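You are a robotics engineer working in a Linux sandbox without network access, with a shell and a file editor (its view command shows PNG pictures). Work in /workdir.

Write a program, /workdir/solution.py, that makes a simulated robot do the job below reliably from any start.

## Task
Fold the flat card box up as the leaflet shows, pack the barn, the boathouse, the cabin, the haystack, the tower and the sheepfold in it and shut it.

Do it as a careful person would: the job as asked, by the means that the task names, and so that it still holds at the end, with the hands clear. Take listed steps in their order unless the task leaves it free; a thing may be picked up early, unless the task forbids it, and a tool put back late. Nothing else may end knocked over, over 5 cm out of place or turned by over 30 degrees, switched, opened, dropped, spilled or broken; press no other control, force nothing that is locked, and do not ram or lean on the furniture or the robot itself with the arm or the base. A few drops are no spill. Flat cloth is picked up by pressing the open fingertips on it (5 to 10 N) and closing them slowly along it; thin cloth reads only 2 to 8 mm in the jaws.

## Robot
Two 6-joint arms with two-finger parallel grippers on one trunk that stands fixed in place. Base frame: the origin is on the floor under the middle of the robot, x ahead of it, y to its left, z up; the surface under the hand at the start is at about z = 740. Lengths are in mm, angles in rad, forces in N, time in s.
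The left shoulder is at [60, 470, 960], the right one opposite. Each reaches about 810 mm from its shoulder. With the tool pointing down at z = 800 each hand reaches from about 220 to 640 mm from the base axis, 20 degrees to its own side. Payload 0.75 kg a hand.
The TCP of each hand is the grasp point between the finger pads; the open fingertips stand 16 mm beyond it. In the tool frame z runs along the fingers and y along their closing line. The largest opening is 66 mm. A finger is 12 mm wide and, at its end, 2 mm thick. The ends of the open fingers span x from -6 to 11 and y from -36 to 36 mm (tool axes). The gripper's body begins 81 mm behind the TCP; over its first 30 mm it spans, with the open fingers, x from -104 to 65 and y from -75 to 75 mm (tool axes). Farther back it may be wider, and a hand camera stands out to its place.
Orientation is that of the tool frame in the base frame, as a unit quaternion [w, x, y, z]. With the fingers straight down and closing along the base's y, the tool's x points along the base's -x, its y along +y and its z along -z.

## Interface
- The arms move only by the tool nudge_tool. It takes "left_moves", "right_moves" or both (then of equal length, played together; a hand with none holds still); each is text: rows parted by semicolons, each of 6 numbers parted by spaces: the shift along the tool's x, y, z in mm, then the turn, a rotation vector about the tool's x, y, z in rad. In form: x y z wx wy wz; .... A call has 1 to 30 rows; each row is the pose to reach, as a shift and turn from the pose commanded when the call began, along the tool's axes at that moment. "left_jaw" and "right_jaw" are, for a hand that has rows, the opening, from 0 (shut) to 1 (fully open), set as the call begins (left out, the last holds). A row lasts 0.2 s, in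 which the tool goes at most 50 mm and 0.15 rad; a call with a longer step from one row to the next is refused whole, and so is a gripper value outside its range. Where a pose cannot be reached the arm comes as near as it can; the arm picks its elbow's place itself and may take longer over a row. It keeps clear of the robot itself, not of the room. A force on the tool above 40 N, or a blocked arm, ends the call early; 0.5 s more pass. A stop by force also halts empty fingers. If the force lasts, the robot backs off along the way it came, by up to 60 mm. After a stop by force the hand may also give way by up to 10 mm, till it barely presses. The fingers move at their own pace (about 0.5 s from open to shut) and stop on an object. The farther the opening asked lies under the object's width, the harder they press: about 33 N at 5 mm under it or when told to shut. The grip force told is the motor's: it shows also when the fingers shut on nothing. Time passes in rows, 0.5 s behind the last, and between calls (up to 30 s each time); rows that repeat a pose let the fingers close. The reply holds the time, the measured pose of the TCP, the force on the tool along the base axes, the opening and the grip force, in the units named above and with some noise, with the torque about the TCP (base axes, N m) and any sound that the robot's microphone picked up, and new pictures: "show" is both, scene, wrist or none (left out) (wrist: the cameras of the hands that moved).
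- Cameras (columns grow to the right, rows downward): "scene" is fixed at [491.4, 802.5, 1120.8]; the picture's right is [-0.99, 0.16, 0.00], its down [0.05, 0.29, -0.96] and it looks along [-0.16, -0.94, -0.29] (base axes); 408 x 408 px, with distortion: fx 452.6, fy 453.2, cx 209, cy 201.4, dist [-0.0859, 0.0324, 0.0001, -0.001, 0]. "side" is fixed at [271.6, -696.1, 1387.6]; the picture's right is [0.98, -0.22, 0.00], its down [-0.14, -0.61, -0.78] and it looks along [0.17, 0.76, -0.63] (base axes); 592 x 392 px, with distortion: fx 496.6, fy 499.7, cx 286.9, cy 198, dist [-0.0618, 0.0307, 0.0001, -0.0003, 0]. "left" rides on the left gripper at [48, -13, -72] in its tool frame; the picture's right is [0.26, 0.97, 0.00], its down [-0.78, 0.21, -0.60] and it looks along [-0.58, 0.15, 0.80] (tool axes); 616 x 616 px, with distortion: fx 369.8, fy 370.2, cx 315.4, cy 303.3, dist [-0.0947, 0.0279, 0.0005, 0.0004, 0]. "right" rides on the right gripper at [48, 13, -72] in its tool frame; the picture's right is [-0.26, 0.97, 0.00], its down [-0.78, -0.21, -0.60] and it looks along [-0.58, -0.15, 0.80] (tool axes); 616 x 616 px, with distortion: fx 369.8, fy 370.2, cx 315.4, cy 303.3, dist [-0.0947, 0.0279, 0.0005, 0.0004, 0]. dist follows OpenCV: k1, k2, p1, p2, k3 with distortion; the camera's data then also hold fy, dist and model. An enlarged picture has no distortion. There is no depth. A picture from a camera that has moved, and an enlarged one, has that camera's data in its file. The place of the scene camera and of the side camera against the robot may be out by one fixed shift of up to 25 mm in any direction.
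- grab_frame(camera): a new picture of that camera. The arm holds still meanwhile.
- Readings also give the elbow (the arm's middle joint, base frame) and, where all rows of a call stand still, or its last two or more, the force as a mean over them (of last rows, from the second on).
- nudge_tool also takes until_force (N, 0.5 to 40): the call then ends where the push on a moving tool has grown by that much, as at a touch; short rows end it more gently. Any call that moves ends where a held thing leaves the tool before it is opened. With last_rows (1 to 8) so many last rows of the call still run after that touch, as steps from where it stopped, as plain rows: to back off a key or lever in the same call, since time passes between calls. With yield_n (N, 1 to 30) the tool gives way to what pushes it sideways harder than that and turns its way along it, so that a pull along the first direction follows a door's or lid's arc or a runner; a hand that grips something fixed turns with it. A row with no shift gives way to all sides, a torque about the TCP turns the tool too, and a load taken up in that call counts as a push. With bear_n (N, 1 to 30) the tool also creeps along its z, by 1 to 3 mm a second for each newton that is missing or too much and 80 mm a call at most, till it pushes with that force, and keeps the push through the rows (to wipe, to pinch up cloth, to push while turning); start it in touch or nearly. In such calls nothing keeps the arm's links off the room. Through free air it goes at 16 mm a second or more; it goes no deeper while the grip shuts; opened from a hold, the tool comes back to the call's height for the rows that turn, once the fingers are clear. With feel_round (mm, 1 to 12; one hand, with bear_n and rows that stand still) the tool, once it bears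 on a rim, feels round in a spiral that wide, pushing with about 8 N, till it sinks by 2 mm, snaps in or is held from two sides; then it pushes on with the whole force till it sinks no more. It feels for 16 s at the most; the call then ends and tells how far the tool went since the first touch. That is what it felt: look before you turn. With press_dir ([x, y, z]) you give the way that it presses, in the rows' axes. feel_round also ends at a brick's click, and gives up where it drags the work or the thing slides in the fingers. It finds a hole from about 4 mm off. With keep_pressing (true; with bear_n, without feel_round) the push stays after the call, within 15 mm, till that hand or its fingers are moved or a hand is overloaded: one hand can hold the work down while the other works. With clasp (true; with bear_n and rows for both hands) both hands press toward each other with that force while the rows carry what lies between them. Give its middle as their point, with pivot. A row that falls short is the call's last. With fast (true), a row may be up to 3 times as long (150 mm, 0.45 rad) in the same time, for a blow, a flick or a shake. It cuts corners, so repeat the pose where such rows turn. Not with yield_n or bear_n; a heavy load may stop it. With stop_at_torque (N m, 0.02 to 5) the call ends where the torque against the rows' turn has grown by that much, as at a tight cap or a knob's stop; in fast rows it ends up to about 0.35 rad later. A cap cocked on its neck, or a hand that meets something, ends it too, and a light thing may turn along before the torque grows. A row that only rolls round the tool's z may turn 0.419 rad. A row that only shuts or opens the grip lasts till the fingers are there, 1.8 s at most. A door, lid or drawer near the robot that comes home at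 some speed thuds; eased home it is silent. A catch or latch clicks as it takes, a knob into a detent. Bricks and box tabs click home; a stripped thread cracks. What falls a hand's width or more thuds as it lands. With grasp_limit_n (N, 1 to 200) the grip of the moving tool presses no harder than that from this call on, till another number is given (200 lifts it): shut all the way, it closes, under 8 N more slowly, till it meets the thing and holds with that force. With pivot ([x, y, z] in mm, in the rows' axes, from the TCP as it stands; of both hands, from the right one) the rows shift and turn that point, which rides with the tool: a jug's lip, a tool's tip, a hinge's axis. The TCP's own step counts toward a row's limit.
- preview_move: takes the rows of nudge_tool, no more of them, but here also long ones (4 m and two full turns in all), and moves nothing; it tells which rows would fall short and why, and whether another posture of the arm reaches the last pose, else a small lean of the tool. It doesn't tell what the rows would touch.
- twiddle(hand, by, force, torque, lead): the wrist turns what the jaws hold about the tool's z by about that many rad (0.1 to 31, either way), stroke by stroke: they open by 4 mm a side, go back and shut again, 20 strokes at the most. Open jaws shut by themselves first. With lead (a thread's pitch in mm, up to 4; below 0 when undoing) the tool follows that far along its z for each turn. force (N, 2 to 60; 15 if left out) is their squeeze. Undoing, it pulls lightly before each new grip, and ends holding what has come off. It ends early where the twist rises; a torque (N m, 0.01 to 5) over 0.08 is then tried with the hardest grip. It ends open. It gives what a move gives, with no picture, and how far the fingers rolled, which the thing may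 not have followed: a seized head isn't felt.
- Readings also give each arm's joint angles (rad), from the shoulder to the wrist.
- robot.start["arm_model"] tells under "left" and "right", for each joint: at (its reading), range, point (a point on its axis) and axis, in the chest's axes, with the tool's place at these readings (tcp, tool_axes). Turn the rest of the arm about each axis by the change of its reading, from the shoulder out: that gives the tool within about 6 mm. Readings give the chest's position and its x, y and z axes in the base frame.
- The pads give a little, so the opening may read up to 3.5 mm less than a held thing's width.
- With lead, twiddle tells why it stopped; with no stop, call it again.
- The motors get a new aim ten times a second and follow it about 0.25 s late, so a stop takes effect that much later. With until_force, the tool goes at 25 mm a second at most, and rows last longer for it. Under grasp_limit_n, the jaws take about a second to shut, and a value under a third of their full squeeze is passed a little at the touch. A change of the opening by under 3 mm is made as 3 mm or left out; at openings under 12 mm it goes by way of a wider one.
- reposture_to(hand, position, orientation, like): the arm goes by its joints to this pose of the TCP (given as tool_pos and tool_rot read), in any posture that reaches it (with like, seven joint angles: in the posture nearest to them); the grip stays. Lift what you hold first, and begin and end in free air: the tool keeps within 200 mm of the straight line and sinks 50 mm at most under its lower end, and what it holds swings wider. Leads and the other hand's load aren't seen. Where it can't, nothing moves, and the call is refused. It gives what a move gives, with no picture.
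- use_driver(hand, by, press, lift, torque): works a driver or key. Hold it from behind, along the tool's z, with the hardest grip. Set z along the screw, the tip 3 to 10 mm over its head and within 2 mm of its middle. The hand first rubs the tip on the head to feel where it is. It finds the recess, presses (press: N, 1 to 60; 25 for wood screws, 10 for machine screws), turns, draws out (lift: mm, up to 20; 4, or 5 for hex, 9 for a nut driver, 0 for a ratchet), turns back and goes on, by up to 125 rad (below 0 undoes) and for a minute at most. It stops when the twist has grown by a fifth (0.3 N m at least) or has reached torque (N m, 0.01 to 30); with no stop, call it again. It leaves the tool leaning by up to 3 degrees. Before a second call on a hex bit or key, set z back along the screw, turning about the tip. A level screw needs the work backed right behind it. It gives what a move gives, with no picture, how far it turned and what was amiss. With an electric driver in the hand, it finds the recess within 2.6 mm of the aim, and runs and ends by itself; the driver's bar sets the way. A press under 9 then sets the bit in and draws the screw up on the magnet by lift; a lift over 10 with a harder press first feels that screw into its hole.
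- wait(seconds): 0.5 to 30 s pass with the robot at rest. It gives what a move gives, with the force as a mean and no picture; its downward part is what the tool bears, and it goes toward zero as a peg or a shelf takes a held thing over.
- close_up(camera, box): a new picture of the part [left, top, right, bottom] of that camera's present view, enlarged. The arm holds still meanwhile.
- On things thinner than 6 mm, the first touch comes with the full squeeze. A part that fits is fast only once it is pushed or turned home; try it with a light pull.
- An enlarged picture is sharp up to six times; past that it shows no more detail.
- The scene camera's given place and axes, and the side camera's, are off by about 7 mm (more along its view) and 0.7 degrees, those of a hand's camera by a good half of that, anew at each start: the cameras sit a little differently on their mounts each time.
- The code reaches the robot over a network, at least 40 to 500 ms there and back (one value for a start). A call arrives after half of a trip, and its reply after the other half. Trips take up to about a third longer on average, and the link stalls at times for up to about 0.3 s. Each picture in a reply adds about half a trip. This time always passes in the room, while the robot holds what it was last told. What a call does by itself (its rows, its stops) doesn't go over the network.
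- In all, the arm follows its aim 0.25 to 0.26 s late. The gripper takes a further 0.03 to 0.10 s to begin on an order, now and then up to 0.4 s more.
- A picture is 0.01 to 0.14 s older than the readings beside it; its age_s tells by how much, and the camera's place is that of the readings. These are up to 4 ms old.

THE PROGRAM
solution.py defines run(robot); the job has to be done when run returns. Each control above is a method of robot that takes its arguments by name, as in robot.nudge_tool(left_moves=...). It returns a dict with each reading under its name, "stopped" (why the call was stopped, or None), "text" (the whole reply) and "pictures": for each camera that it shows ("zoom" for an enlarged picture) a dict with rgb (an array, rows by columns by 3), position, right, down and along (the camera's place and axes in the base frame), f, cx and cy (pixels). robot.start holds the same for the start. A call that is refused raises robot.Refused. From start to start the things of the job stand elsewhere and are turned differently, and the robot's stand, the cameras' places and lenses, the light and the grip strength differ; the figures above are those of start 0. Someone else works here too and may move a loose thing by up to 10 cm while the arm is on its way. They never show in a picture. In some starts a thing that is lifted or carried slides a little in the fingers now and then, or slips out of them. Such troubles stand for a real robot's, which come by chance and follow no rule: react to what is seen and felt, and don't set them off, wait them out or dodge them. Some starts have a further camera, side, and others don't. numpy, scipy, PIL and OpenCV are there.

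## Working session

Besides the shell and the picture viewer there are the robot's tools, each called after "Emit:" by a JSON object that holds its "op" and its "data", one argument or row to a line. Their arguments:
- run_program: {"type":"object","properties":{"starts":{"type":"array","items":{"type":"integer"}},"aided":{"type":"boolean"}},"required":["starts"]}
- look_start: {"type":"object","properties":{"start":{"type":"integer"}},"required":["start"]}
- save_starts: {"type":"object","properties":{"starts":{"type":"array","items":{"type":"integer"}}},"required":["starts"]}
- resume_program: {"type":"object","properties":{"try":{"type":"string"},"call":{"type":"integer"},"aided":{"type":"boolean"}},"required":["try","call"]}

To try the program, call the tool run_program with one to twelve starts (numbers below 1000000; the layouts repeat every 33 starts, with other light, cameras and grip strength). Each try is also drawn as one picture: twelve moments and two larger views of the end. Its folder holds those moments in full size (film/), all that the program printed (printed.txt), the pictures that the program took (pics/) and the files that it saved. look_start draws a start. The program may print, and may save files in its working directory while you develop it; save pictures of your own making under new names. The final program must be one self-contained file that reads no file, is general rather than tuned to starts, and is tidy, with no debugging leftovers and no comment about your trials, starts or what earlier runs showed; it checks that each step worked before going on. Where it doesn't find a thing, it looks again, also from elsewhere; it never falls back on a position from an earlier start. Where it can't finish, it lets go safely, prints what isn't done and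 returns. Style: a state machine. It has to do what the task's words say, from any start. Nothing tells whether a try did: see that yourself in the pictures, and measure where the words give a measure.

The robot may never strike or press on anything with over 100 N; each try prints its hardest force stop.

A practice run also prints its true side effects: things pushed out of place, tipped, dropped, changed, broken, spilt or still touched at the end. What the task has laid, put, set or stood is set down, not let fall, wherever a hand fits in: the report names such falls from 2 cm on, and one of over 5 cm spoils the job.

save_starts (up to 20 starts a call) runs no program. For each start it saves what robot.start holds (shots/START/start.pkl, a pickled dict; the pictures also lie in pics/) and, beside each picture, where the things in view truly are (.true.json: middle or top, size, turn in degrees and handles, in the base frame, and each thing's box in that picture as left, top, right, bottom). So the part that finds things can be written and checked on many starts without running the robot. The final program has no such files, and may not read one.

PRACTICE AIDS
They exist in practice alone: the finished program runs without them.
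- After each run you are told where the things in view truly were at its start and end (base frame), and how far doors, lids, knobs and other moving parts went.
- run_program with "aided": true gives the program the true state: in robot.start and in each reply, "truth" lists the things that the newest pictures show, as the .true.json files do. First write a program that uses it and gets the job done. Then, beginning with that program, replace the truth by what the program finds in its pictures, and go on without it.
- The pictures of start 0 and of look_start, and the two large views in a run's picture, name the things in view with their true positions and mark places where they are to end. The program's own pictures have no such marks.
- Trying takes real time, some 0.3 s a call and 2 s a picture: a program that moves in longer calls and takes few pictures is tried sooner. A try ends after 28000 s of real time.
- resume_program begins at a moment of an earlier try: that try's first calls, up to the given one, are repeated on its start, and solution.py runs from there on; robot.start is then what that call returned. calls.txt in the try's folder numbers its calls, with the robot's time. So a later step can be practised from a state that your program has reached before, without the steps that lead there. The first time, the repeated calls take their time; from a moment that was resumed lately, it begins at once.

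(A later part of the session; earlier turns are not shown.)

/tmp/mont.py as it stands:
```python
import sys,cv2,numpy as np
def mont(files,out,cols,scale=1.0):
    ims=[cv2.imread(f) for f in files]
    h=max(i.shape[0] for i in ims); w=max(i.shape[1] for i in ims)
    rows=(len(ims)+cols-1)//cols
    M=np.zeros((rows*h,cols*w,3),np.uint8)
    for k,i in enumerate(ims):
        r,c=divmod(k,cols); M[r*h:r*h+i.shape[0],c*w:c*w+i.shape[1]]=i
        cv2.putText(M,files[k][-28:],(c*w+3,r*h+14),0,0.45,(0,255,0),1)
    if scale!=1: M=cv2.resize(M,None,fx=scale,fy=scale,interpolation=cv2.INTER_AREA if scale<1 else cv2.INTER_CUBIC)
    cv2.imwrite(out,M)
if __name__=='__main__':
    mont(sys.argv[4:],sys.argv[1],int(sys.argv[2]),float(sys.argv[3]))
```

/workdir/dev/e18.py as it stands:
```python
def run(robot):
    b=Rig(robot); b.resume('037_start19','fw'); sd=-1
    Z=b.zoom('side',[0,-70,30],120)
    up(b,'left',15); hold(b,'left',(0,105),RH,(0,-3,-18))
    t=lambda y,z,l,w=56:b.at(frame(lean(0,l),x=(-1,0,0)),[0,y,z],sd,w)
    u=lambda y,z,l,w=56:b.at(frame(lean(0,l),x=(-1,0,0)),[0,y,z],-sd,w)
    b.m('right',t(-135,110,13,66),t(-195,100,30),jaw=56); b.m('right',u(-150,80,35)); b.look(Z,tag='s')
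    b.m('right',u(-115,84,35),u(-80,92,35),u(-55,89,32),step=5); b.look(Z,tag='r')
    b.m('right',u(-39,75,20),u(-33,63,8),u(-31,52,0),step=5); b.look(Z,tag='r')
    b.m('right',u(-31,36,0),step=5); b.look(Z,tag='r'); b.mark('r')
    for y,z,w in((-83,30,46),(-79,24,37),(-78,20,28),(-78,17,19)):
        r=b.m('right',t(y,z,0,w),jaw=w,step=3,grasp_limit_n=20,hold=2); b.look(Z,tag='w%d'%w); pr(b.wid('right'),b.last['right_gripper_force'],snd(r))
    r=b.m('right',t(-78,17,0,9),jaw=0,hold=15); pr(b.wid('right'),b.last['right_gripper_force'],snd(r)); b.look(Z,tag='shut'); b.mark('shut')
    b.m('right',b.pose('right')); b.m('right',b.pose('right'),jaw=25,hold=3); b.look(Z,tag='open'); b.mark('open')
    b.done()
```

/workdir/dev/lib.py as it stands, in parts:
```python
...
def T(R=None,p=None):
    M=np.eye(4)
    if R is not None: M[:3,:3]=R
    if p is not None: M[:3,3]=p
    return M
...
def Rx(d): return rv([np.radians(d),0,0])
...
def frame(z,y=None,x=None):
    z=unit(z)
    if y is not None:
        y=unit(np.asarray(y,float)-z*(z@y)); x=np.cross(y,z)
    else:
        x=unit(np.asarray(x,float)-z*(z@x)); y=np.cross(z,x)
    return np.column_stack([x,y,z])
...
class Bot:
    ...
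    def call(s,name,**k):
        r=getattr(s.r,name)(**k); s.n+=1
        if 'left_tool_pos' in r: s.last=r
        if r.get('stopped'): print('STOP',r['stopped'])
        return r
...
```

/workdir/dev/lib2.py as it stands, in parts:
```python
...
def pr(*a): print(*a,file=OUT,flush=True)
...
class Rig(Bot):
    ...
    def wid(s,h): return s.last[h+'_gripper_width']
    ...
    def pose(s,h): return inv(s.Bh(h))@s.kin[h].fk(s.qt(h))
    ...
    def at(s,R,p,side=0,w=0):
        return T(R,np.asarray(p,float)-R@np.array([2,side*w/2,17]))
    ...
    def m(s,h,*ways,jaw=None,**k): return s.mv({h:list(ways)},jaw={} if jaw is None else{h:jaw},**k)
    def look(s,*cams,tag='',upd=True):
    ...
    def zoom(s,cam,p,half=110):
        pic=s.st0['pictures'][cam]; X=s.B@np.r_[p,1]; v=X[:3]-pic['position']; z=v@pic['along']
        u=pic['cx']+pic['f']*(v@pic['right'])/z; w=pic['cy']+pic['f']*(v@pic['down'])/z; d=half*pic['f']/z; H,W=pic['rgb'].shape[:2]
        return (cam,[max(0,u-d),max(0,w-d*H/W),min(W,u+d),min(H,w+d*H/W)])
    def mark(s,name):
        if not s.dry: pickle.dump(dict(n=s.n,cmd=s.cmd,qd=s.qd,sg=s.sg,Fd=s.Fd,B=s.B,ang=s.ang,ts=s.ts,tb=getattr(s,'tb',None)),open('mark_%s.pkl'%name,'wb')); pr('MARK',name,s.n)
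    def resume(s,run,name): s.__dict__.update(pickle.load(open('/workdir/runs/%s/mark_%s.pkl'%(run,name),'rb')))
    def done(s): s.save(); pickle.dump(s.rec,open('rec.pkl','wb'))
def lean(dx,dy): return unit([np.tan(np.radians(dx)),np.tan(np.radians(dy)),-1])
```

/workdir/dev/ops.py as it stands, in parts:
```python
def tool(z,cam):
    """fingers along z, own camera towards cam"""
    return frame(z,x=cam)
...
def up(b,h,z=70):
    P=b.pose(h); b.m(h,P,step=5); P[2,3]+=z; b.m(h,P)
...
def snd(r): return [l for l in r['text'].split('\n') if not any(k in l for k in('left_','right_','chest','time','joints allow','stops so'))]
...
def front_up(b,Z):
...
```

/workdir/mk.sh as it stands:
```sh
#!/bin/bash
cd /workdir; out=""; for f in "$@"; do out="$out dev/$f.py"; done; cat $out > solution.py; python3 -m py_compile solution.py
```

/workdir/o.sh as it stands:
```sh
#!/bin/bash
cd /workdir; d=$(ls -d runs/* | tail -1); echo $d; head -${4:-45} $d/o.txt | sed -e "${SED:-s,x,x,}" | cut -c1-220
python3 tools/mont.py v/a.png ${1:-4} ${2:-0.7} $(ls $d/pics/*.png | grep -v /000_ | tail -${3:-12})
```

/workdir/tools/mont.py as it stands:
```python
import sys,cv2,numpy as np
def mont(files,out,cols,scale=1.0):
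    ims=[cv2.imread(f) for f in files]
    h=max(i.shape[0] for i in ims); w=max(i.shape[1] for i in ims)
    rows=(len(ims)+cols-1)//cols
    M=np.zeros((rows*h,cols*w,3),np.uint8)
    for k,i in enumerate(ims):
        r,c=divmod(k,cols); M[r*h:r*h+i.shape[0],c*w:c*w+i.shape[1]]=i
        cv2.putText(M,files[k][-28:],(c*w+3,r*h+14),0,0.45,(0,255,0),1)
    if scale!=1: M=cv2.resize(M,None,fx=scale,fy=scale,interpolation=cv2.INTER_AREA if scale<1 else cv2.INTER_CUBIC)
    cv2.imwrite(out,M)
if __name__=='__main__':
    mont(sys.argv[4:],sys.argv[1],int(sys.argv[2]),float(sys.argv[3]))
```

```bash
cd /workdir
sed -i "s/b.ts\['right'\]=sd; b.m('right',t(-200,60,30),t(-200,12,45))/b.ts['right']=sd; b.m('right',t(-200,60,30),t(-200,12,45),jaw=66)/" dev/ops.py
cat > dev/e26.py <<'E'
def run(robot):
    b=Rig(robot); b.resume('042_start19','ears'); Z=b.zoom('side',[0,-70,30],150)
    front_up(b,Z)
    b.done()
E
./mk.sh lib model lib2 ops e26
```

```text
(no output)
```

Emit:
{"op": "resume_program", "data": {
  "try": "042_start19",
  "call": 116,
  "aided": true
}}

```text
start 19: the program ran to its end; ended at 307 s after 26 calls; force stops 0; side effects: post box is still touched; picture: runs/043_start19/film.png
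truly, at the start (base frame, mm): flat card box middle [369.0, -51.0, 741.0], turned 2.0 degrees; barn middle [539.0, -30.0, 752.0], turned 32.0 degrees; flat card box inside top [369.0, -49.0, 743.0], turned 2.0 degrees; boathouse middle [575.0, 189.0, 752.0], turned -65.0 degrees; cabin middle [493.0, -312.0, 751.0], turned 58.0 degrees; haystack middle [578.0, 82.0, 752.0], turned -3.0 degrees; tower middle [577.0, -117.0, 751.0], turned 35.0 degrees; sheepfold middle [568.0, 28.0, 748.0], turned -149.0 degrees; flat card box wall top middle [373.0, -180.0, 741.0], turned to -0.0 degrees (shut 90.0, open 0.0); flat card box front wall middle [372.0, -152.0, 741.0], turned to -0.0 degrees (shut 90.0, open 0.0); flat card box inner wall middle [373.0, -208.0, 741.0], turned to 0.0 degrees (shut 90.0, open 0.0); flat card box right front ear middle [478.0, -150.0, 741.0], turned to -0.0 degrees (shut 90.0, open 0.0); flat card box left front ear middle [266.0, -156.0, 741.0], turned to -0.0 degrees (shut 90.0, open 0.0); flat card box lid middle [363.0, 146.0, 741.0], turned to 0.0 degrees (shut 90.0, open 0.0); flat card box left lid wing middle [267.0, 147.0, 741.0], turned to 0.0 degrees (shut 90.0, open 0.0); flat card box back wall middle [366.0, 50.0, 741.0], turned to -0.0 degrees (shut 90.0, open 0.0)
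truly, at the end (base frame, mm): flat card box middle [383.0, -29.0, 741.0], turned 3.0 degrees; barn middle [546.0, -29.0, 752.0], turned 27.0 degrees; flat card box inside top [383.0, -27.0, 743.0], turned 3.0 degrees; boathouse middle [575.0, 189.0, 752.0], turned -65.0 degrees; cabin middle [493.0, -312.0, 751.0], turned 58.0 degrees; haystack middle [578.0, 82.0, 752.0], turned -3.0 degrees; tower middle [577.0, -117.0, 751.0], turned 35.0 degrees; sheepfold middle [568.0, 28.0, 748.0], turned -149.0 degrees; flat card box back wall middle [378.0, 72.0, 741.0], turned to 0.0 degrees (shut 90.0, open 0.0); flat card box inner wall middle [388.0, -140.0, 810.0], turned to 1.5 degrees (shut 90.0, open 0.0); flat card box wall top middle [388.0, -137.0, 783.0], turned to 31.0 degrees (shut 90.0, open 0.0); flat card box front wall middle [387.0, -121.0, 761.0], turned to 50.9 degrees (shut 90.0, open 0.0); flat card box left back ear middle [279.0, 61.0, 765.0], turned to -39.1 degrees (shut 90.0, open 0.0); flat card box left side middle [301.0, -33.0, 766.0], turned to 88.2 degrees (shut 90.0, open 0.0); flat card box right side middle [466.0, -25.0, 766.0], turned to 86.7 degrees (shut 90.0, open 0.0); flat card box right back ear middle [480.0, 69.0, 765.0], turned to -43.4 degrees (shut 90.0, open 0.0)
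truly, parts that move: flat card box wall top turns from 90 (shut) to 0 (open) degrees: -0 at the start, -0 to 58.2 on the way, 31 at the end; flat card box front wall turns from 90 (shut) to 0 (open) degrees: -0 at the start, -0.5 to 90.5 on the way, 50.9 at the end; flat card box inner wall turns from 90 (shut) to 0 (open) degrees: 0 at the start, 0 to 11 on the way, 1.5 at the end; flat card box right front ear turns from 90 (shut) to 0 (open) degrees: -0 at the start, -43.4 to 146.3 on the way, 92.6 at the end; flat card box left front ear turns from 90 (shut) to 0 (open) degrees: -0 at the start, -39.2 to 144.1 on the way, 90.1 at the end; flat card box lid turns from 90 (shut) to 0 (open) degrees: 0 at the start, 0 to 0 on the way, 0 at the end; flat card box left lid wing turns from 90 (shut) to 0 (open) degrees: 0 at the start, 0 to 0.1 on the way, 0.1 at the end; flat card box back wall turns from 90 (shut) to 0 (open) degrees: -0 at the start, -1 to 1.7 on the way, 0 at the end
```

```bash
cd /workdir; SED='s/[LR]BE=-[0-9]* //g' ./o.sh 4 0.6 12
```

```text
runs/043_start19
pinch 1.9
lift BW=-1 LFE=85 LS=83 RFE=86 | box 384 -30 1.9 t7 |L -79 -9 49 f -0 -0 -2 |R -10 -196 6 f -2 -1 2
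under BW=1 FW=3 IW=2 LFE=85 LS=89 RFE=86 WT=2 | box 384 -30 2.6 t2 |L -82 -10 24 f -1 2 1 |R -9 -164 5 f -1 -1 2
held FW=6 IW=2 LFE=85 LS=89 RFE=86 WT=3 | box 383 -29 2.8  |L 2 58 5 f 2 -0 22 |R -9 -164 5 f -0 -0 1
60 FW=52 IW=7 LFE=86 LS=88 RFE=86 WT=8 | box 383 -29 2.9  |L 3 58 5 f 0 3 24 |R -10 -121 69 f -2 -4 1
90 FW=84 IW=4 LFE=89 LS=88 RFE=89 WT=6 | box 383 -29 2.9  |L 3 58 5 f 1 3 23 |R -9 -81 74 f -2 -5 2
MARK 90 137
wt FW=90 IW=10 LFE=90 LS=88 RFE=93 WT=58 | box 383 -29 2.9  |L 3 58 5 f 1 3 23 |R -13 -54 62 f -1 -3 6
rel FW=51 IW=2 LS=88 RS=87 WT=31 | box 383 -29 2.8  |L 3 58 5 f 1 2 23 |R -11 -169 74 f 2 2 -2
MARK fw 142
```

```bash
cd /workdir; sed -e "s/037_start19/043_start19/; s/b.m('right',t(-135,110,13,66),t(-195,100,30),jaw=56)/b.m('right',t(-195,70,30),jaw=56)/; s/hold(b,'left',(0,105),RH,(0,-3,-18))/hold(b,'left',(0,105),RH,(0,-3,-18),z0=20)/" dev/e18.py > dev/e27.py; ./mk.sh lib model lib2 ops e27; python3 tools/dry.py 2>&1 | tail -12
```

```text
s          hands 136 plate 115 table 39 reach 154 q5 63 q5lo 27 q46 72
r          hands 128 plate 152 table 91 reach 185 q5 64 q5lo 38 q46 120
r          hands 48 plate 147 table 110 reach 97 q5 43 q5lo 39 q46 128
r          hands 48 plate 144 table 117 reach 98 q5 44 q5lo 60 q46 128
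w46        hands 49 plate 143 table 112 reach 99 q5 46 q5lo 59 q46 128
w37        hands 51 plate 142 table 105 reach 100 q5 47 q5lo 58 q46 129
w28        hands 56 plate 142 table 102 reach 102 q5 48 q5lo 57 q46 129
w19        hands 61 plate 142 table 98 reach 105 q5 48 q5lo 56 q46 129
shut       hands 68 plate 142 table 98 reach 110 q5 50 q5lo 55 q46 130
open       hands 68 plate 142 table 98 reach 110 q5 50 q5lo 55 q46 130
```

Emit:
{"op": "resume_program", "data": {
  "try": "043_start19",
  "call": 142,
  "aided": true
}}

```text
start 19: the program ran to its end; ended at 351 s after 28 calls; force stops 0; side effects: post box front is still touched; post box inner is still touched; post box back is still touched; picture: runs/044_start19/film.png
truly, at the start (base frame, mm): flat card box middle [369.0, -51.0, 741.0], turned 2.0 degrees; barn middle [539.0, -30.0, 752.0], turned 32.0 degrees; flat card box inside top [369.0, -49.0, 743.0], turned 2.0 degrees; boathouse middle [575.0, 189.0, 752.0], turned -65.0 degrees; cabin middle [493.0, -312.0, 751.0], turned 58.0 degrees; haystack middle [578.0, 82.0, 752.0], turned -3.0 degrees; tower middle [577.0, -117.0, 751.0], turned 35.0 degrees; sheepfold middle [568.0, 28.0, 748.0], turned -149.0 degrees; flat card box wall top middle [373.0, -180.0, 741.0], turned to -0.0 degrees (shut 90.0, open 0.0); flat card box front wall middle [372.0, -152.0, 741.0], turned to -0.0 degrees (shut 90.0, open 0.0); flat card box inner wall middle [373.0, -208.0, 741.0], turned to 0.0 degrees (shut 90.0, open 0.0); flat card box right front ear middle [478.0, -150.0, 741.0], turned to -0.0 degrees (shut 90.0, open 0.0); flat card box left front ear middle [266.0, -156.0, 741.0], turned to -0.0 degrees (shut 90.0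, open 0.0); flat card box lid middle [363.0, 146.0, 741.0], turned to 0.0 degrees (shut 90.0, open 0.0); flat card box left lid wing middle [267.0, 147.0, 741.0], turned to 0.0 degrees (shut 90.0, open 0.0); flat card box back wall middle [366.0, 50.0, 741.0], turned to -0.0 degrees (shut 90.0, open 0.0)
truly, at the end (base frame, mm): flat card box middle [384.0, -29.0, 741.0], turned 3.0 degrees; barn middle [546.0, -29.0, 752.0], turned 27.0 degrees; flat card box inside top [384.0, -27.0, 743.0], turned 3.0 degrees; boathouse middle [575.0, 189.0, 752.0], turned -65.0 degrees; cabin middle [493.0, -312.0, 751.0], turned 58.0 degrees; haystack middle [578.0, 82.0, 752.0], turned -3.0 degrees; tower middle [577.0, -117.0, 751.0], turned 35.0 degrees; sheepfold middle [568.0, 28.0, 748.0], turned -149.0 degrees; flat card box wall top middle [388.0, -103.0, 790.0], turned to 94.6 degrees (shut 90.0, open 0.0); flat card box inner wall middle [387.0, -86.0, 770.0], turned to 52.9 degrees (shut 90.0, open 0.0); flat card box front wall middle [388.0, -106.0, 766.0], turned to 88.3 degrees (shut 90.0, open 0.0); flat card box back wall middle [378.0, 73.0, 741.0], turned to -0.0 degrees (shut 90.0, open 0.0); flat card box right front ear middle [440.0, -99.0, 766.0], turned to 89.5 degrees (shut 90.0, open 0.0); flat card box left front ear middle [336.0, -105.0, 766.0], turned to 89.5 degrees (shut 90.0, open 0.0); flat card box lid middle [373.0, 168.0, 742.0], turned to 0.1 degrees (shut 90.0, open 0.0); flat card box left back ear middle [280.0, 60.0, 766.0], turned to -39.1 degrees (shut 90.0, open 0.0)
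truly, parts that move: flat card box wall top turns from 90 (shut) to 0 (open) degrees: -0 at the start, -0 to 98.4 on the way, 94.6 at the end; flat card box front wall turns from 90 (shut) to 0 (open) degrees: -0 at the start, -0 to 90.6 on the way, 88.3 at the end; flat card box inner wall turns from 90 (shut) to 0 (open) degrees: 0 at the start, 0 to 63.7 on the way, 52.9 at the end; flat card box right front ear turns from 90 (shut) to 0 (open) degrees: -0 at the start, -0 to 92.6 on the way, 89.5 at the end; flat card box left front ear turns from 90 (shut) to 0 (open) degrees: -0 at the start, -0 to 90.1 on the way, 89.5 at the end; flat card box lid turns from 90 (shut) to 0 (open) degrees: 0 at the start, 0 to 0.1 on the way, 0.1 at the end; flat card box left lid wing turns from 90 (shut) to 0 (open) degrees: 0 at the start, 0 to 0.1 on the way, 0.1 at the end; flat card box back wall turns from 90 (shut) to 0 (open) degrees: -0 at the start, -1 to 1.7 on the way, -0 at the end
STOP stopped in row 4 (right hand): the held thing left the tool; the commanded pose is now the measured one
```

```bash
cd /workdir; SED='s/[LR]BE=-[0-9]* //g' ./o.sh 4 0.6 12
```

```text
runs/044_start19
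s FW=51 IW=2 RFE=86 WT=31 | box 383 -29 2.9  |L 2 103 5 f 1 1 18 |R -0 -195 49 f 1 1 1
r FW=86 IW=2 LFE=89 RFE=89 WT=37 | box 383 -29 2.9 t1 |L 2 103 5 f 0 0 20 |R 2 -104 59 f -4 -4 1
r FW=91 IW=11 LFE=90 RFE=92 WT=78 | box 383 -29 2.9  |L 2 103 5 f -0 1 20 |R 1 -89 53 f -3 -5 3
r FW=90 IW=11 LFE=90 RFE=92 WT=96 | box 383 -29 2.9  |L 2 103 5 f 1 2 19 |R 2 -88 39 f 0 -0 5
MARK r 156
w46 FW=90 IW=18 LFE=90 RFE=90 WT=98 | box 383 -29 2.9  |L 2 103 5 f 1 2 20 |R 2 -81 34 f 1 1 5
45.6 0.0 []
w37 FW=90 IW=30 LFE=90 RFE=90 WT=98 | box 383 -29 2.9  |L 2 103 5 f 1 1 19 |R 1 -78 28 f -0 1 5
37.2 0.5 []
STOP stopped in row 4 (right hand): the held thing left the tool; the comma
w28 FW=90 IW=47 LFE=90 RFE=90 WT=98 | box 383 -29 2.9  |L 2 103 5 f 2 -3 18 |R 2 -77 23 f 1 2 2
28.3 2.5 ['stopped in row 4 (right hand): the held thing left the tool; the commanded pose is now the measured one']
w19 FW=90 IW=59 LFE=90 RFE=90 WT=98 | box 384 -29 3.1  |L 1 103 5 f 1 -1 17 |R 2 -77 22 f 0 1 13
20.8 12.3 []
19.1 18.9 []
shut FW=89 IW=63 LFE=90 RFE=90 WT=96 | box 383 -29 2.9  |L 1 103 5 f 1 -2 19 |R 2 -78 23 f 4 8 -2
MARK shut 167
open FW=88 IW=53 LFE=90 RFE=90 WT=95 | box 384 -29 3.1  |L 1 103 5 f -0 0 21 |R 2 -79 26 f 0 1 -0
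MARK open 170
```

View /workdir/v/a.png

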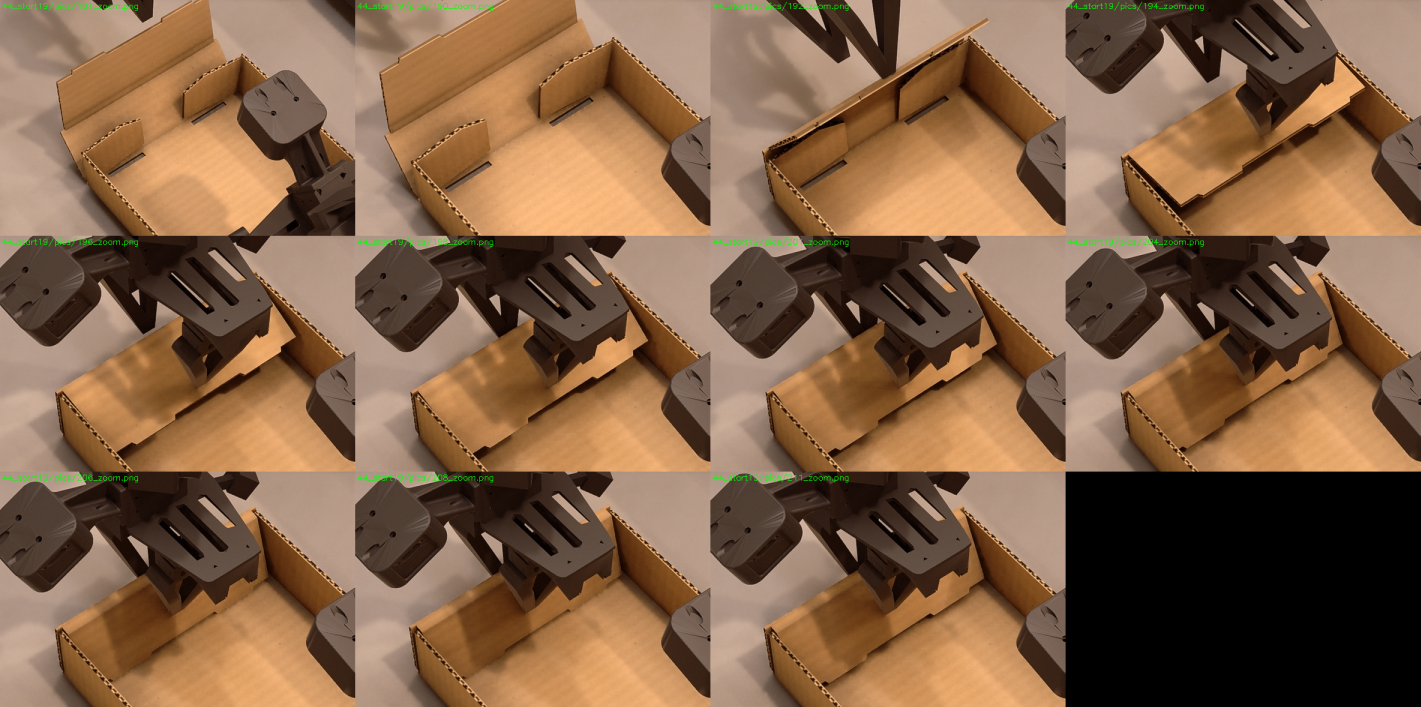

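```bash
cd /workdir; cat > dev/e28.py <<'E'
def run(robot):
    b=Rig(robot); b.resume('044_start19','open'); sd=-1
    Z=b.zoom('side',[0,-70,30],120)
    t=lambda y,z,l,w=56:b.at(frame(lean(0,l),x=(-1,0,0)),[0,y,z],sd,w)
    b.m('right',t(-79,24,0,34),jaw=34,hold=3,grasp_limit_n=200); b.m('right',t(-78.5,11,0,32),step=4); b.look(Z,tag='low')
    for w in(24,16,0):
        r=b.m('right',t(-78,11,0,max(w,9)),jaw=w,step=3,hold=3); pr(b.wid('right'),b.last['right_gripper_force'],snd(r)); b.look(Z,tag='w%d'%w)
    b.mark('shut')
    b.m('right',b.pose('right')); b.m('right',b.pose('right'),jaw=30,hold=3); b.look(Z,tag='open'); b.mark('open')
    b.done()
E
./mk.sh lib model lib2 ops e28
```

```text
(no output)
```

Emit:
{"op": "resume_program", "data": {
  "try": "044_start19",
  "call": 170,
  "aided": true
}}

```text
start 19: the program ran to its end; ended at 368 s after 13 calls; force stops 0; side effects: post box inner is still touched; post box back is still touched; picture: runs/045_start19/film.png
truly, at the start (base frame, mm): flat card box middle [369.0, -51.0, 741.0], turned 2.0 degrees; barn middle [539.0, -30.0, 752.0], turned 32.0 degrees; flat card box inside top [369.0, -49.0, 743.0], turned 2.0 degrees; boathouse middle [575.0, 189.0, 752.0], turned -65.0 degrees; cabin middle [493.0, -312.0, 751.0], turned 58.0 degrees; haystack middle [578.0, 82.0, 752.0], turned -3.0 degrees; tower middle [577.0, -117.0, 751.0], turned 35.0 degrees; sheepfold middle [568.0, 28.0, 748.0], turned -149.0 degrees; flat card box wall top middle [373.0, -180.0, 741.0], turned to -0.0 degrees (shut 90.0, open 0.0); flat card box front wall middle [372.0, -152.0, 741.0], turned to -0.0 degrees (shut 90.0, open 0.0); flat card box inner wall middle [373.0, -208.0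, 741.0], turned to 0.0 degrees (shut 90.0, open 0.0); flat card box right front ear middle [478.0, -150.0, 741.0], turned to -0.0 degrees (shut 90.0, open 0.0); flat card box left front ear middle [266.0, -156.0, 741.0], turned to -0.0 degrees (shut 90.0, open 0.0); flat card box lid middle [363.0, 146.0, 741.0], turned to 0.0 degrees (shut 90.0, open 0.0); flat card box left lid wing middle [267.0, 147.0, 741.0], turned to 0.0 degrees (shut 90.0, open 0.0); flat card box back wall middle [366.0, 50.0, 741.0], turned to -0.0 degrees (shut 90.0, open 0.0)
truly, at the end (base frame, mm): flat card box middle [384.0, -28.0, 741.0], turned 3.0 degrees; barn middle [546.0, -29.0, 752.0], turned 27.0 degrees; flat card box inside top [384.0, -26.0, 743.0], turned 3.0 degrees; boathouse middle [575.0, 189.0, 752.0], turned -65.0 degrees; cabin middle [493.0, -312.0, 751.0], turned 58.0 degrees; haystack middle [578.0, 82.0, 752.0], turned -3.0 degrees; tower middle [577.0, -117.0, 751.0], turned 35.0 degrees; sheepfold middle [568.0, 28.0, 748.0], turned -149.0 degrees; flat card box front wall middle [389.0, -105.0, 766.0], turned to 88.4 degrees (shut 90.0, open 0.0); flat card box inner wall middle [388.0, -92.0, 770.0], turned to 93.0 degrees (shut 90.0, open 0.0); flat card box wall top middle [388.0, -103.0, 792.0], turned to 70.3 degrees (shut 90.0, open 0.0); flat card box back wall middle [378.0, 73.0, 741.0], turned to -0.0 degrees (shut 90.0, open 0.0); flat card box right front ear middle [440.0, -98.0, 766.0], turned to 89.5 degrees (shut 90.0, open 0.0); flat card box left front ear middle [336.0, -104.0, 766.0], turned to 89.5 degrees (shut 90.0, open 0.0); flat card box lid middle [373.0, 169.0, 742.0], turned to 0.0 degrees (shut 90.0, open 0.0); flat card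 box left back ear middle [280.0, 61.0, 766.0], turned to -39.1 degrees (shut 90.0, open 0.0)
truly, parts that move: flat card box wall top turns from 90 (shut) to 0 (open) degrees: -0 at the start, -0 to 98.4 on the way, 70.3 at the end; flat card box front wall turns from 90 (shut) to 0 (open) degrees: -0 at the start, -0 to 90.6 on the way, 88.4 at the end; flat card box inner wall turns from 90 (shut) to 0 (open) degrees: 0 at the start, 0 to 109.3 on the way, 93 at the end; flat card box right front ear turns from 90 (shut) to 0 (open) degrees: -0 at the start, -0 to 92.3 on the way, 89.5 at the end; flat card box left front ear turns from 90 (shut) to 0 (open) degrees: -0 at the start, -0 to 90.1 on the way, 89.5 at the end; flat card box lid turns from 90 (shut) to 0 (open) degrees: 0 at the start, 0 to 0.1 on the way, 0 at the end; flat card box left lid wing turns from 90 (shut) to 0 (open) degrees: 0 at the start, 0 to 0.1 on the way, 0.1 at the end; flat card box back wall turns from 90 (shut) to 0 (open) degrees: -0 at the start, -0 to 0.9 on the way, -0 at the end
STOP stopped in row 4 (right hand): the held thing left the tool; the commanded pose is now the measured one
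```

```bash
cd /workdir; SED='s/[LR]BE=-[0-9]* //g' ./o.sh 3 0.6 6
```

```text
runs/045_start19
low FW=88 IW=53 LFE=90 RFE=90 WT=95 | box 384 -29 3.1  |L 1 103 5 f 1 -0 18 |R 1 -79 14 f 0 1 3
STOP stopped in row 4 (right hand): the held thing left the tool; the comma
22.7 6.1 ['stopped in row 4 (right hand): the held thing left the tool; the commanded pose is now the measured one']
w24 FW=89 IW=65 LFE=90 RFE=90 WT=95 | box 384 -28 3.1  |L 1 103 5 f 3 -2 18 |R 2 -78 14 f -1 -1 0
18.5 17.0 []
w16 FW=89 IW=82 LFE=90 RFE=90 WT=83 | box 384 -28 3.1  |L 1 103 5 f 3 -3 18 |R 2 -78 14 f 3 4 4
8.2 30.0 []
w0 FW=90 IW=109 LFE=90 RFE=90 WT=71 | box 384 -28 3.3  |L 1 103 5 f 2 -2 20 |R 1 -77 15 f 2 1 -2
MARK shut 180
open FW=88 IW=93 LFE=90 RFE=90 WT=70 | box 384 -28 3.2  |L 1 103 5 f 2 -2 19 |R 2 -88 16 f 3 5 -2
MARK open 183
```

```bash
cd /workdir; cat > dev/e29.py <<'E'
def run(robot):
    b=Rig(robot); b.resume('045_start19','shut'); sd=-1
    Z=b.zoom('side',[0,-70,30],100)
    t=lambda y,z,l,w=56:b.at(frame(lean(0,l),x=(-1,0,0)),[0,y,z],sd,w)
    def rep(r,tag): pr(b.wid('right'),b.last['right_gripper_force'],snd(r)); b.look(Z,tag=tag)
    for g in(12,6,3):
        rep(b.m('right',t(-78,11,0,9),jaw=0,hold=5,grasp_limit_n=g),'g%d'%g)
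    rep(b.m('right',(t(-78,7,0,9),[0,0,-4]),step=2,hold=3),'down')
    rep(b.m('right',t(-78,14,0,9),jaw=0,hold=5,grasp_limit_n=10),'g10')
    rep(b.m('right',(t(-78,7,0,9),[0,0,-12]),step=2,hold=3),'down')
    b.mark('shut')
    b.m('right',b.pose('right')); b.m('right',b.pose('right'),jaw=40,hold=3); b.look(Z,tag='open'); b.mark('open')
    b.done()
E
./mk.sh lib model lib2 ops e29
```

```text
(no output)
```

Emit:
{"op": "resume_program", "data": {
  "try": "045_start19",
  "call": 180,
  "aided": true
}}

```text
start 19: the program ran to its end; ended at 385 s after 15 calls; force stops 0; side effects: post box back is still touched; picture: runs/046_start19/film.png
truly, at the start (base frame, mm): flat card box middle [369.0, -51.0, 741.0], turned 2.0 degrees; barn middle [539.0, -30.0, 752.0], turned 32.0 degrees; flat card box inside top [369.0, -49.0, 743.0], turned 2.0 degrees; boathouse middle [575.0, 189.0, 752.0], turned -65.0 degrees; cabin middle [493.0, -312.0, 751.0], turned 58.0 degrees; haystack middle [578.0, 82.0, 752.0], turned -3.0 degrees; tower middle [577.0, -117.0, 751.0], turned 35.0 degrees; sheepfold middle [568.0, 28.0, 748.0], turned -149.0 degrees; flat card box wall top middle [373.0, -180.0, 741.0], turned to -0.0 degrees (shut 90.0, open 0.0); flat card box front wall middle [372.0, -152.0, 741.0], turned to -0.0 degrees (shut 90.0, open 0.0); flat card box inner wall middle [373.0, -208.0, 741.0], turned to 0.0 degrees (shut 90.0, open 0.0); flat card box right front ear middle [478.0, -150.0, 741.0], turned to -0.0 degrees (shut 90.0, open 0.0); flat card box left front ear middle [266.0, -156.0, 741.0], turned to -0.0 degrees (shut 90.0, open 0.0); flat card box lid middle [363.0, 146.0, 741.0], turned to 0.0 degrees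 (shut 90.0, open 0.0); flat card box left lid wing middle [267.0, 147.0, 741.0], turned to 0.0 degrees (shut 90.0, open 0.0); flat card box back wall middle [366.0, 50.0, 741.0], turned to -0.0 degrees (shut 90.0, open 0.0)
truly, at the end (base frame, mm): flat card box middle [384.0, -28.0, 741.0], turned 3.0 degrees; barn middle [546.0, -29.0, 752.0], turned 27.0 degrees; flat card box inside top [384.0, -27.0, 743.0], turned 3.0 degrees; boathouse middle [575.0, 189.0, 752.0], turned -65.0 degrees; cabin middle [493.0, -312.0, 751.0], turned 58.0 degrees; haystack middle [578.0, 82.0, 752.0], turned -3.0 degrees; tower middle [577.0, -117.0, 751.0], turned 35.0 degrees; sheepfold middle [568.0, 28.0, 748.0], turned -149.0 degrees; flat card box front wall middle [388.0, -105.0, 766.0], turned to 89.5 degrees (shut 90.0, open 0.0); flat card box inner wall middle [387.0, -98.0, 767.0], turned to 98.8 degrees (shut 90.0, open 0.0); flat card box back wall middle [378.0, 73.0, 741.0], turned to -0.0 degrees (shut 90.0, open 0.0); flat card box wall top middle [388.0, -102.0, 791.0], turned to 80.2 degrees (shut 90.0, open 0.0); flat card box right front ear middle [440.0, -99.0, 766.0], turned to 89.6 degrees (shut 90.0, open 0.0); flat card box left front ear middle [336.0, -104.0, 766.0], turned to 89.6 degrees (shut 90.0, open 0.0); flat card box lid middle [373.0, 169.0, 742.0], turned to 0.1 degrees (shut 90.0, open 0.0); flat card box left back ear middle [280.0, 61.0, 766.0], turned to -39.1 degrees (shut 90.0, open 0.0)
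truly, parts that move: flat card box wall top turns from 90 (shut) to 0 (open) degrees: -0 at the start, -0 to 95 on the way, 80.2 at the end; flat card box front wall turns from 90 (shut) to 0 (open) degrees: -0 at the start, -0 to 89.9 on the way, 89.5 at the end; flat card box inner wall turns from 90 (shut) to 0 (open) degrees: 0 at the start, 0 to 109.3 on the way, 98.8 at the end; flat card box right front ear turns from 90 (shut) to 0 (open) degrees: -0 at the start, -0 to 89.6 on the way, 89.6 at the end; flat card box left front ear turns from 90 (shut) to 0 (open) degrees: -0 at the start, -0 to 89.6 on the way, 89.6 at the end; flat card box lid turns from 90 (shut) to 0 (open) degrees: 0 at the start, 0 to 0.1 on the way, 0.1 at the end; flat card box left lid wing turns from 90 (shut) to 0 (open) degrees: 0 at the start, 0 to 0 on the way, 0 at the end; flat card box back wall turns from 90 (shut) to 0 (open) degrees: -0 at the start, -0 to 2.1 on the way, -0 at the end
```

```bash
cd /workdir; SED='s/[LR]BE=-[0-9]* //g' ./o.sh 4 0.6 7
```

```text
runs/046_start19
8.6 14.6 []
g12 FW=90 IW=109 LFE=90 RFE=90 WT=71 | box 384 -28 3.2  |L 1 103 5 f 3 -2 19 |R 2 -77 16 f -3 -4 -1
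8.8 7.7 []
g6 FW=90 IW=109 LFE=90 RFE=90 WT=71 | box 384 -28 3.3 t1 |L 1 103 5 f 3 -1 20 |R 1 -77 16 f -2 -1 0
9.0 4.0 []
g3 FW=90 IW=107 LFE=90 RFE=90 WT=73 | box 384 -28 3.3 t1 |L 1 103 5 f 2 -2 19 |R 2 -77 16 f -4 -4 -1
9.2 4.4 ['heard: click, click']
down FW=90 IW=100 LFE=90 RFE=90 WT=80 | box 384 -28 3.4  |L 1 103 5 f 2 -2 19 |R 2 -78 9 f -0 -2 5
8.8 9.4 []
g10 BW=2 FW=90 IW=100 LFE=90 RFE=90 WT=80 | box 384 -28 3.2 t2 |L 2 102 5 f 2 -1 19 |R 2 -78 15 f 2 3 -4
9.0 9.4 []
down FW=90 IW=100 LFE=90 RFE=90 WT=80 | box 384 -28 3.1  |L 1 103 5 f 3 -3 18 |R 1 -78 6 f 4 4 10
MARK shut 192
open FW=90 IW=99 LFE=90 RFE=90 WT=80 | box 384 -28 3.1  |L 1 103 5 f 2 -2 19 |R 1 -94 5 f 1 2 2
MARK open 195
```

```bash
cd /workdir
cat >> dev/ops.py <<'E'
def back_ear(b,sx,Z,a1=157):
    R=tool(lean(0,-25),(0,1,0)); b.ts['left']=0
    def P(a,z=30):
        a=np.radians(a); d=np.array([-np.sin(a),np.cos(a)]); m=np.array([np.cos(a),np.sin(a)]); c=np.array([-10.6*np.clip(3*m[0],-1,1),8.25-11.75*np.clip(3*m[1],-1,1)])
        p=np.array([81.5,73.4])+42*d+1.5*m-c; return b.at(R,[sx*p[0],p[1],z])
    b.m('left',P(-62,70),P(-62),jaw=0); b.m('left',*[(P(a),3*np.array([-sx*np.cos(np.radians(a)),-np.sin(np.radians(a)),0])) for a in np.linspace(-50,a1,22)],step=9); b.call('wait',seconds=6); b.look(Z,tag='ear')
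    b.m('left',*[P(a) for a in np.linspace(a1-10,70,7)],P(70,70),step=10); b.look(Z,tag='rel')
def lidf(E,x,s,n):
    E=np.radians(E); return np.array([x,76.5,1.5])+(s+49.2)*np.array([0,np.cos(E),np.sin(E)])+n*np.array([0,-np.sin(E),np.cos(E)])
def back_up(b,Z):
    R=frame(lean(0,-45),x=(-1,0,0)); sd=int(np.sign(R[1,1])); b.ts['left']=sd; t=lambda y,z,l=45:b.at(frame(lean(0,-l),x=(-1,0,0)),[0,y,z],sd,66)
    b.m('left',t(230,70),t(326,40),t(326,8),jaw=66)
    P=b.at(frame([0,0,-1],x=(-1,0,0)),[0,-73.5,15]); c=np.array([0,-78,0]); G=T(Rx(7),c-Rx(7)@c)
    b.m('right',(G@P,[0,0,-5]),step=3,ang=0.03); b.look(Z,tag='pitch',upd=False)
    b.m('left',t(288,8),step=10); b.m('right',(P,[0,0,-15]),step=3,ang=0.04); b.look(Z,tag='under',upd=False)
    b.m('left',*[t(*lidf(E,0,166,-1.5)[1:]) for E in np.arange(10,101,10)],step=14); b.call('wait',seconds=4); b.look(Z,tag='up')
    b.m('left',*[t(*lidf(E,0,166,-1.5)[1:]) for E in np.arange(90,39,-10)],t(*lidf(40,0,200,-1.5)[1:]),step=16); b.look(Z,tag='rel')
E
cat > dev/e30.py <<'E'
def run(robot):
    b=Rig(robot); b.resume('046_start19','open')
    Z=b.zoom('side',[0,40,30],170); R=frame([0,0,-1],x=(-1,0,0)); b.ts['right']=0
    b.m('right',b.at(R,[0,-73.5,62]),grasp_limit_n=200); b.m('right',b.at(R,[0,-70.5,58]),jaw=0,hold=2)
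    r=b.m('right',(b.at(R,[0,-70.5,52]),[0,0,-22]),step=3,hold=3); pr(snd(r)); b.look(Z,tag='crest')
    b.m('right',b.at(R,[0,-73.5,60])); b.look(Z,tag='off'); b.m('right',b.at(R,[0,-73.5,60]),b.at(R,[0,-73.5,15]),jaw=30); b.m('right',b.at(R,[0,-73.5,15]),jaw=0,hold=2); b.m('right',(b.at(R,[0,-73.5,15]),[0,0,-15]))
    up(b,'left',70); b.look(Z,tag='pinch')
    back_ear(b,1,Z); back_ear(b,-1,Z); b.mark('bears')
    back_up(b,'side'); b.mark('bw')
    b.done()
E
./mk.sh lib model lib2 ops e30; python3 tools/dry.py 2>&1 | tail -12
```

```text
crest      hands 58 plate 145 table 106 reach 104 q5 44 q5lo 57 q46 130
off        hands 58 plate 149 table 134 reach 104 q5 44 q5lo 61 q46 130
pinch      hands 61 plate 115 table 39 reach 106 q5 44 q5lo 27 q46 72
ear        hands 12 plate 142 table 82 reach 47 q5 48 q5lo 35 q46 94
rel        hands 14 plate 151 table 82 reach 86 q5 61 q5lo 38 q46 108
ear        hands 12 plate 11 table 82 reach 130 q5 63 q5lo 21 q46 107
rel        hands 14 plate 65 table 82 reach 146 q5 73 q5lo 27 q46 111
pitch      hands 76 plate 87 table 43 reach 112 q5 51 q5lo 33 q46 97
under      hands 239 plate 120 table 43 reach 108 q5 50 q5lo 43 q46 93
up         hands 37 plate 122 table 52 reach 115 q5 58 q5lo 43 q46 95
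rel        hands 48 plate 175 table 181 reach 124 q5 54 q5lo 45 q46 115
```

Emit:
{"op": "resume_program", "data": {
  "try": "046_start19",
  "call": 195,
  "aided": true
}}

```text
start 19: the program ran to its end; ended at 479 s after 35 calls; force stops 0; side effects: post box front is still touched; post box inner is still touched; picture: runs/047_start19/film.png
truly, at the start (base frame, mm): flat card box middle [369.0, -51.0, 741.0], turned 2.0 degrees; barn middle [539.0, -30.0, 752.0], turned 32.0 degrees; flat card box inside top [369.0, -49.0, 743.0], turned 2.0 degrees; boathouse middle [575.0, 189.0, 752.0], turned -65.0 degrees; cabin middle [493.0, -312.0, 751.0], turned 58.0 degrees; haystack middle [578.0, 82.0, 752.0], turned -3.0 degrees; tower middle [577.0, -117.0, 751.0], turned 35.0 degrees; sheepfold middle [568.0, 28.0, 748.0], turned -149.0 degrees; flat card box wall top middle [373.0, -180.0, 741.0], turned to -0.0 degrees (shut 90.0, open 0.0); flat card box front wall middle [372.0, -152.0, 741.0], turned to -0.0 degrees (shut 90.0, open 0.0); flat card box inner wall middle [373.0, -208.0, 741.0], turned to 0.0 degrees (shut 90.0, open 0.0); flat card box right front ear middle [478.0, -150.0, 741.0], turned to -0.0 degrees (shut 90.0, open 0.0); flat card box left front ear middle [266.0, -156.0, 741.0], turned to -0.0 degrees (shut 90.0, open 0.0); flat card box lid middle [363.0, 146.0, 741.0], turned to 0.0 degrees (shut 90.0, open 0.0); flat card box left lid wing middle [267.0, 147.0, 741.0], turned to 0.0 degrees (shut 90.0, open 0.0); flat card box back wall middle [366.0, 50.0, 741.0], turned to -0.0 degrees (shut 90.0, open 0.0)
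truly, at the end (base frame, mm): flat card box middle [382.0, -32.0, 741.0], turned 3.0 degrees; barn middle [546.0, -29.0, 752.0], turned 27.0 degrees; flat card box inside top [382.0, -30.0, 743.0], turned 3.0 degrees; boathouse middle [575.0, 189.0, 752.0], turned -65.0 degrees; cabin middle [493.0, -312.0, 751.0], turned 58.0 degrees; haystack middle [578.0, 82.0, 752.0], turned -3.0 degrees; tower middle [577.0, -117.0, 751.0], turned 35.0 degrees; sheepfold middle [568.0, 28.0, 748.0], turned -149.0 degrees; flat card box front wall middle [386.0, -108.0, 766.0], turned to 90.0 degrees (shut 90.0, open 0.0); flat card box inner wall middle [386.0, -102.0, 766.0], turned to 86.2 degrees (shut 90.0, open 0.0); flat card box wall top middle [386.0, -105.0, 790.0], turned to 94.4 degrees (shut 90.0, open 0.0); flat card box right front ear middle [438.0, -102.0, 766.0], turned to 89.6 degrees (shut 90.0, open 0.0); flat card box left front ear middle [334.0, -108.0, 766.0], turned to 89.6 degrees (shut 90.0, open 0.0); flat card box lid flap middle [368.0, 201.0, 884.0], turned to 1.5 degrees (shut 90.0, open 0.0); flat card box right side middle [463.0, -27.0, 766.0], turned to 90.3 degrees (shut 90.0, open 0.0); flat card box left side middle [300.0, -37.0, 766.0], turned to 90.1 degrees (shut 90.0, open 0.0)
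truly, parts that move: flat card box wall top turns from 90 (shut) to 0 (open) degrees: -0 at the start, -0 to 94.9 on the way, 94.4 at the end; flat card box front wall turns from 90 (shut) to 0 (open) degrees: -0 at the start, -0 to 90 on the way, 90 at the end; flat card box inner wall turns from 90 (shut) to 0 (open) degrees: 0 at the start, 0 to 109.3 on the way, 86.2 at the end; flat card box right front ear turns from 90 (shut) to 0 (open) degrees: -0 at the start, -0 to 89.6 on the way, 89.6 at the end; flat card box left front ear turns from 90 (shut) to 0 (open) degrees: -0 at the start, -0 to 89.6 on the way, 89.6 at the end; flat card box lid turns from 90 (shut) to 0 (open) degrees: 0 at the start, -0.2 to 3.5 on the way, 3.5 at the end; flat card box left lid wing turns from 90 (shut) to 0 (open) degrees: 0 at the start, 0 to 0 on the way, 0 at the end; flat card box back wall turns from 90 (shut) to 0 (open) degrees: -0 at the start, -0.1 to 2.1 on the way, -0 at the end
```

```bash
cd /workdir; SED='s/[LR]FE=[0-9]* //g' ./o.sh 4 0.6 12
```

```text
runs/047_start19
[]
crest FW=90 IW=85 LBE=-39 WT=95 | box 384 -28 3.1  |L 1 103 5 f 3 -4 16 |R -1 -71 51 f 4 4 28
off FW=90 IW=85 LBE=-39 WT=94 | box 384 -28 3.1  |L 1 103 5 f 1 -0 20 |R -2 -78 57 f 1 1 -2
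pinch FW=90 IW=86 LS=90 RS=90 WT=94 | box 383 -29 3.2  |L -0 104 73 f -0 0 -2 |R 1 -73 15 f 1 2 18
ear FW=90 IW=86 RBE=151 RS=90 WT=94 | box 383 -30 3.1  |L 58 40 31 f -4 2 0 |R 1 -73 15 f 1 2 20
rel FW=90 IW=86 RBE=89 RS=90 WT=94 | box 383 -30 3.0  |L 53 94 70 f -0 1 -2 |R 1 -73 15 f 0 3 20
ear FW=90 IW=86 LBE=159 LS=90 WT=94 | box 383 -30 3.0  |L -57 36 31 f 1 -0 2 |R 1 -73 15 f 2 2 20
rel FW=90 IW=86 LBE=94 RS=90 WT=94 | box 383 -30 3.1  |L -54 93 68 f -0 1 -1 |R 1 -73 15 f 2 2 20
MARK bears 219
pitch FW=90 IW=86 LS=90 RS=90 WT=94 | box 383 -30 3.3 t6 |L 0 324 8 f -3 1 2 |R 0 -76 16 f 2 4 2
under FW=90 IW=86 RS=90 WT=94 lid=4 | box 383 -30 3.3  |L -1 286 9 f -2 2 1 |R -1 -76 15 f -1 -3 16
up FW=90 IW=86 LF=2 LS=90 RS=90 WT=94 | box 382 -32 3.4  |L 2 44 213 f -3 3 0 |R 1 -73 15 f -1 -2 18
rel FW=90 IW=86 LF=2 LS=90 RS=90 WT=94 | box 382 -32 3.4  |L -1 268 160 f 3 -2 -2 |R 1 -73 15 f -2 -2 18
MARK bw 230
```

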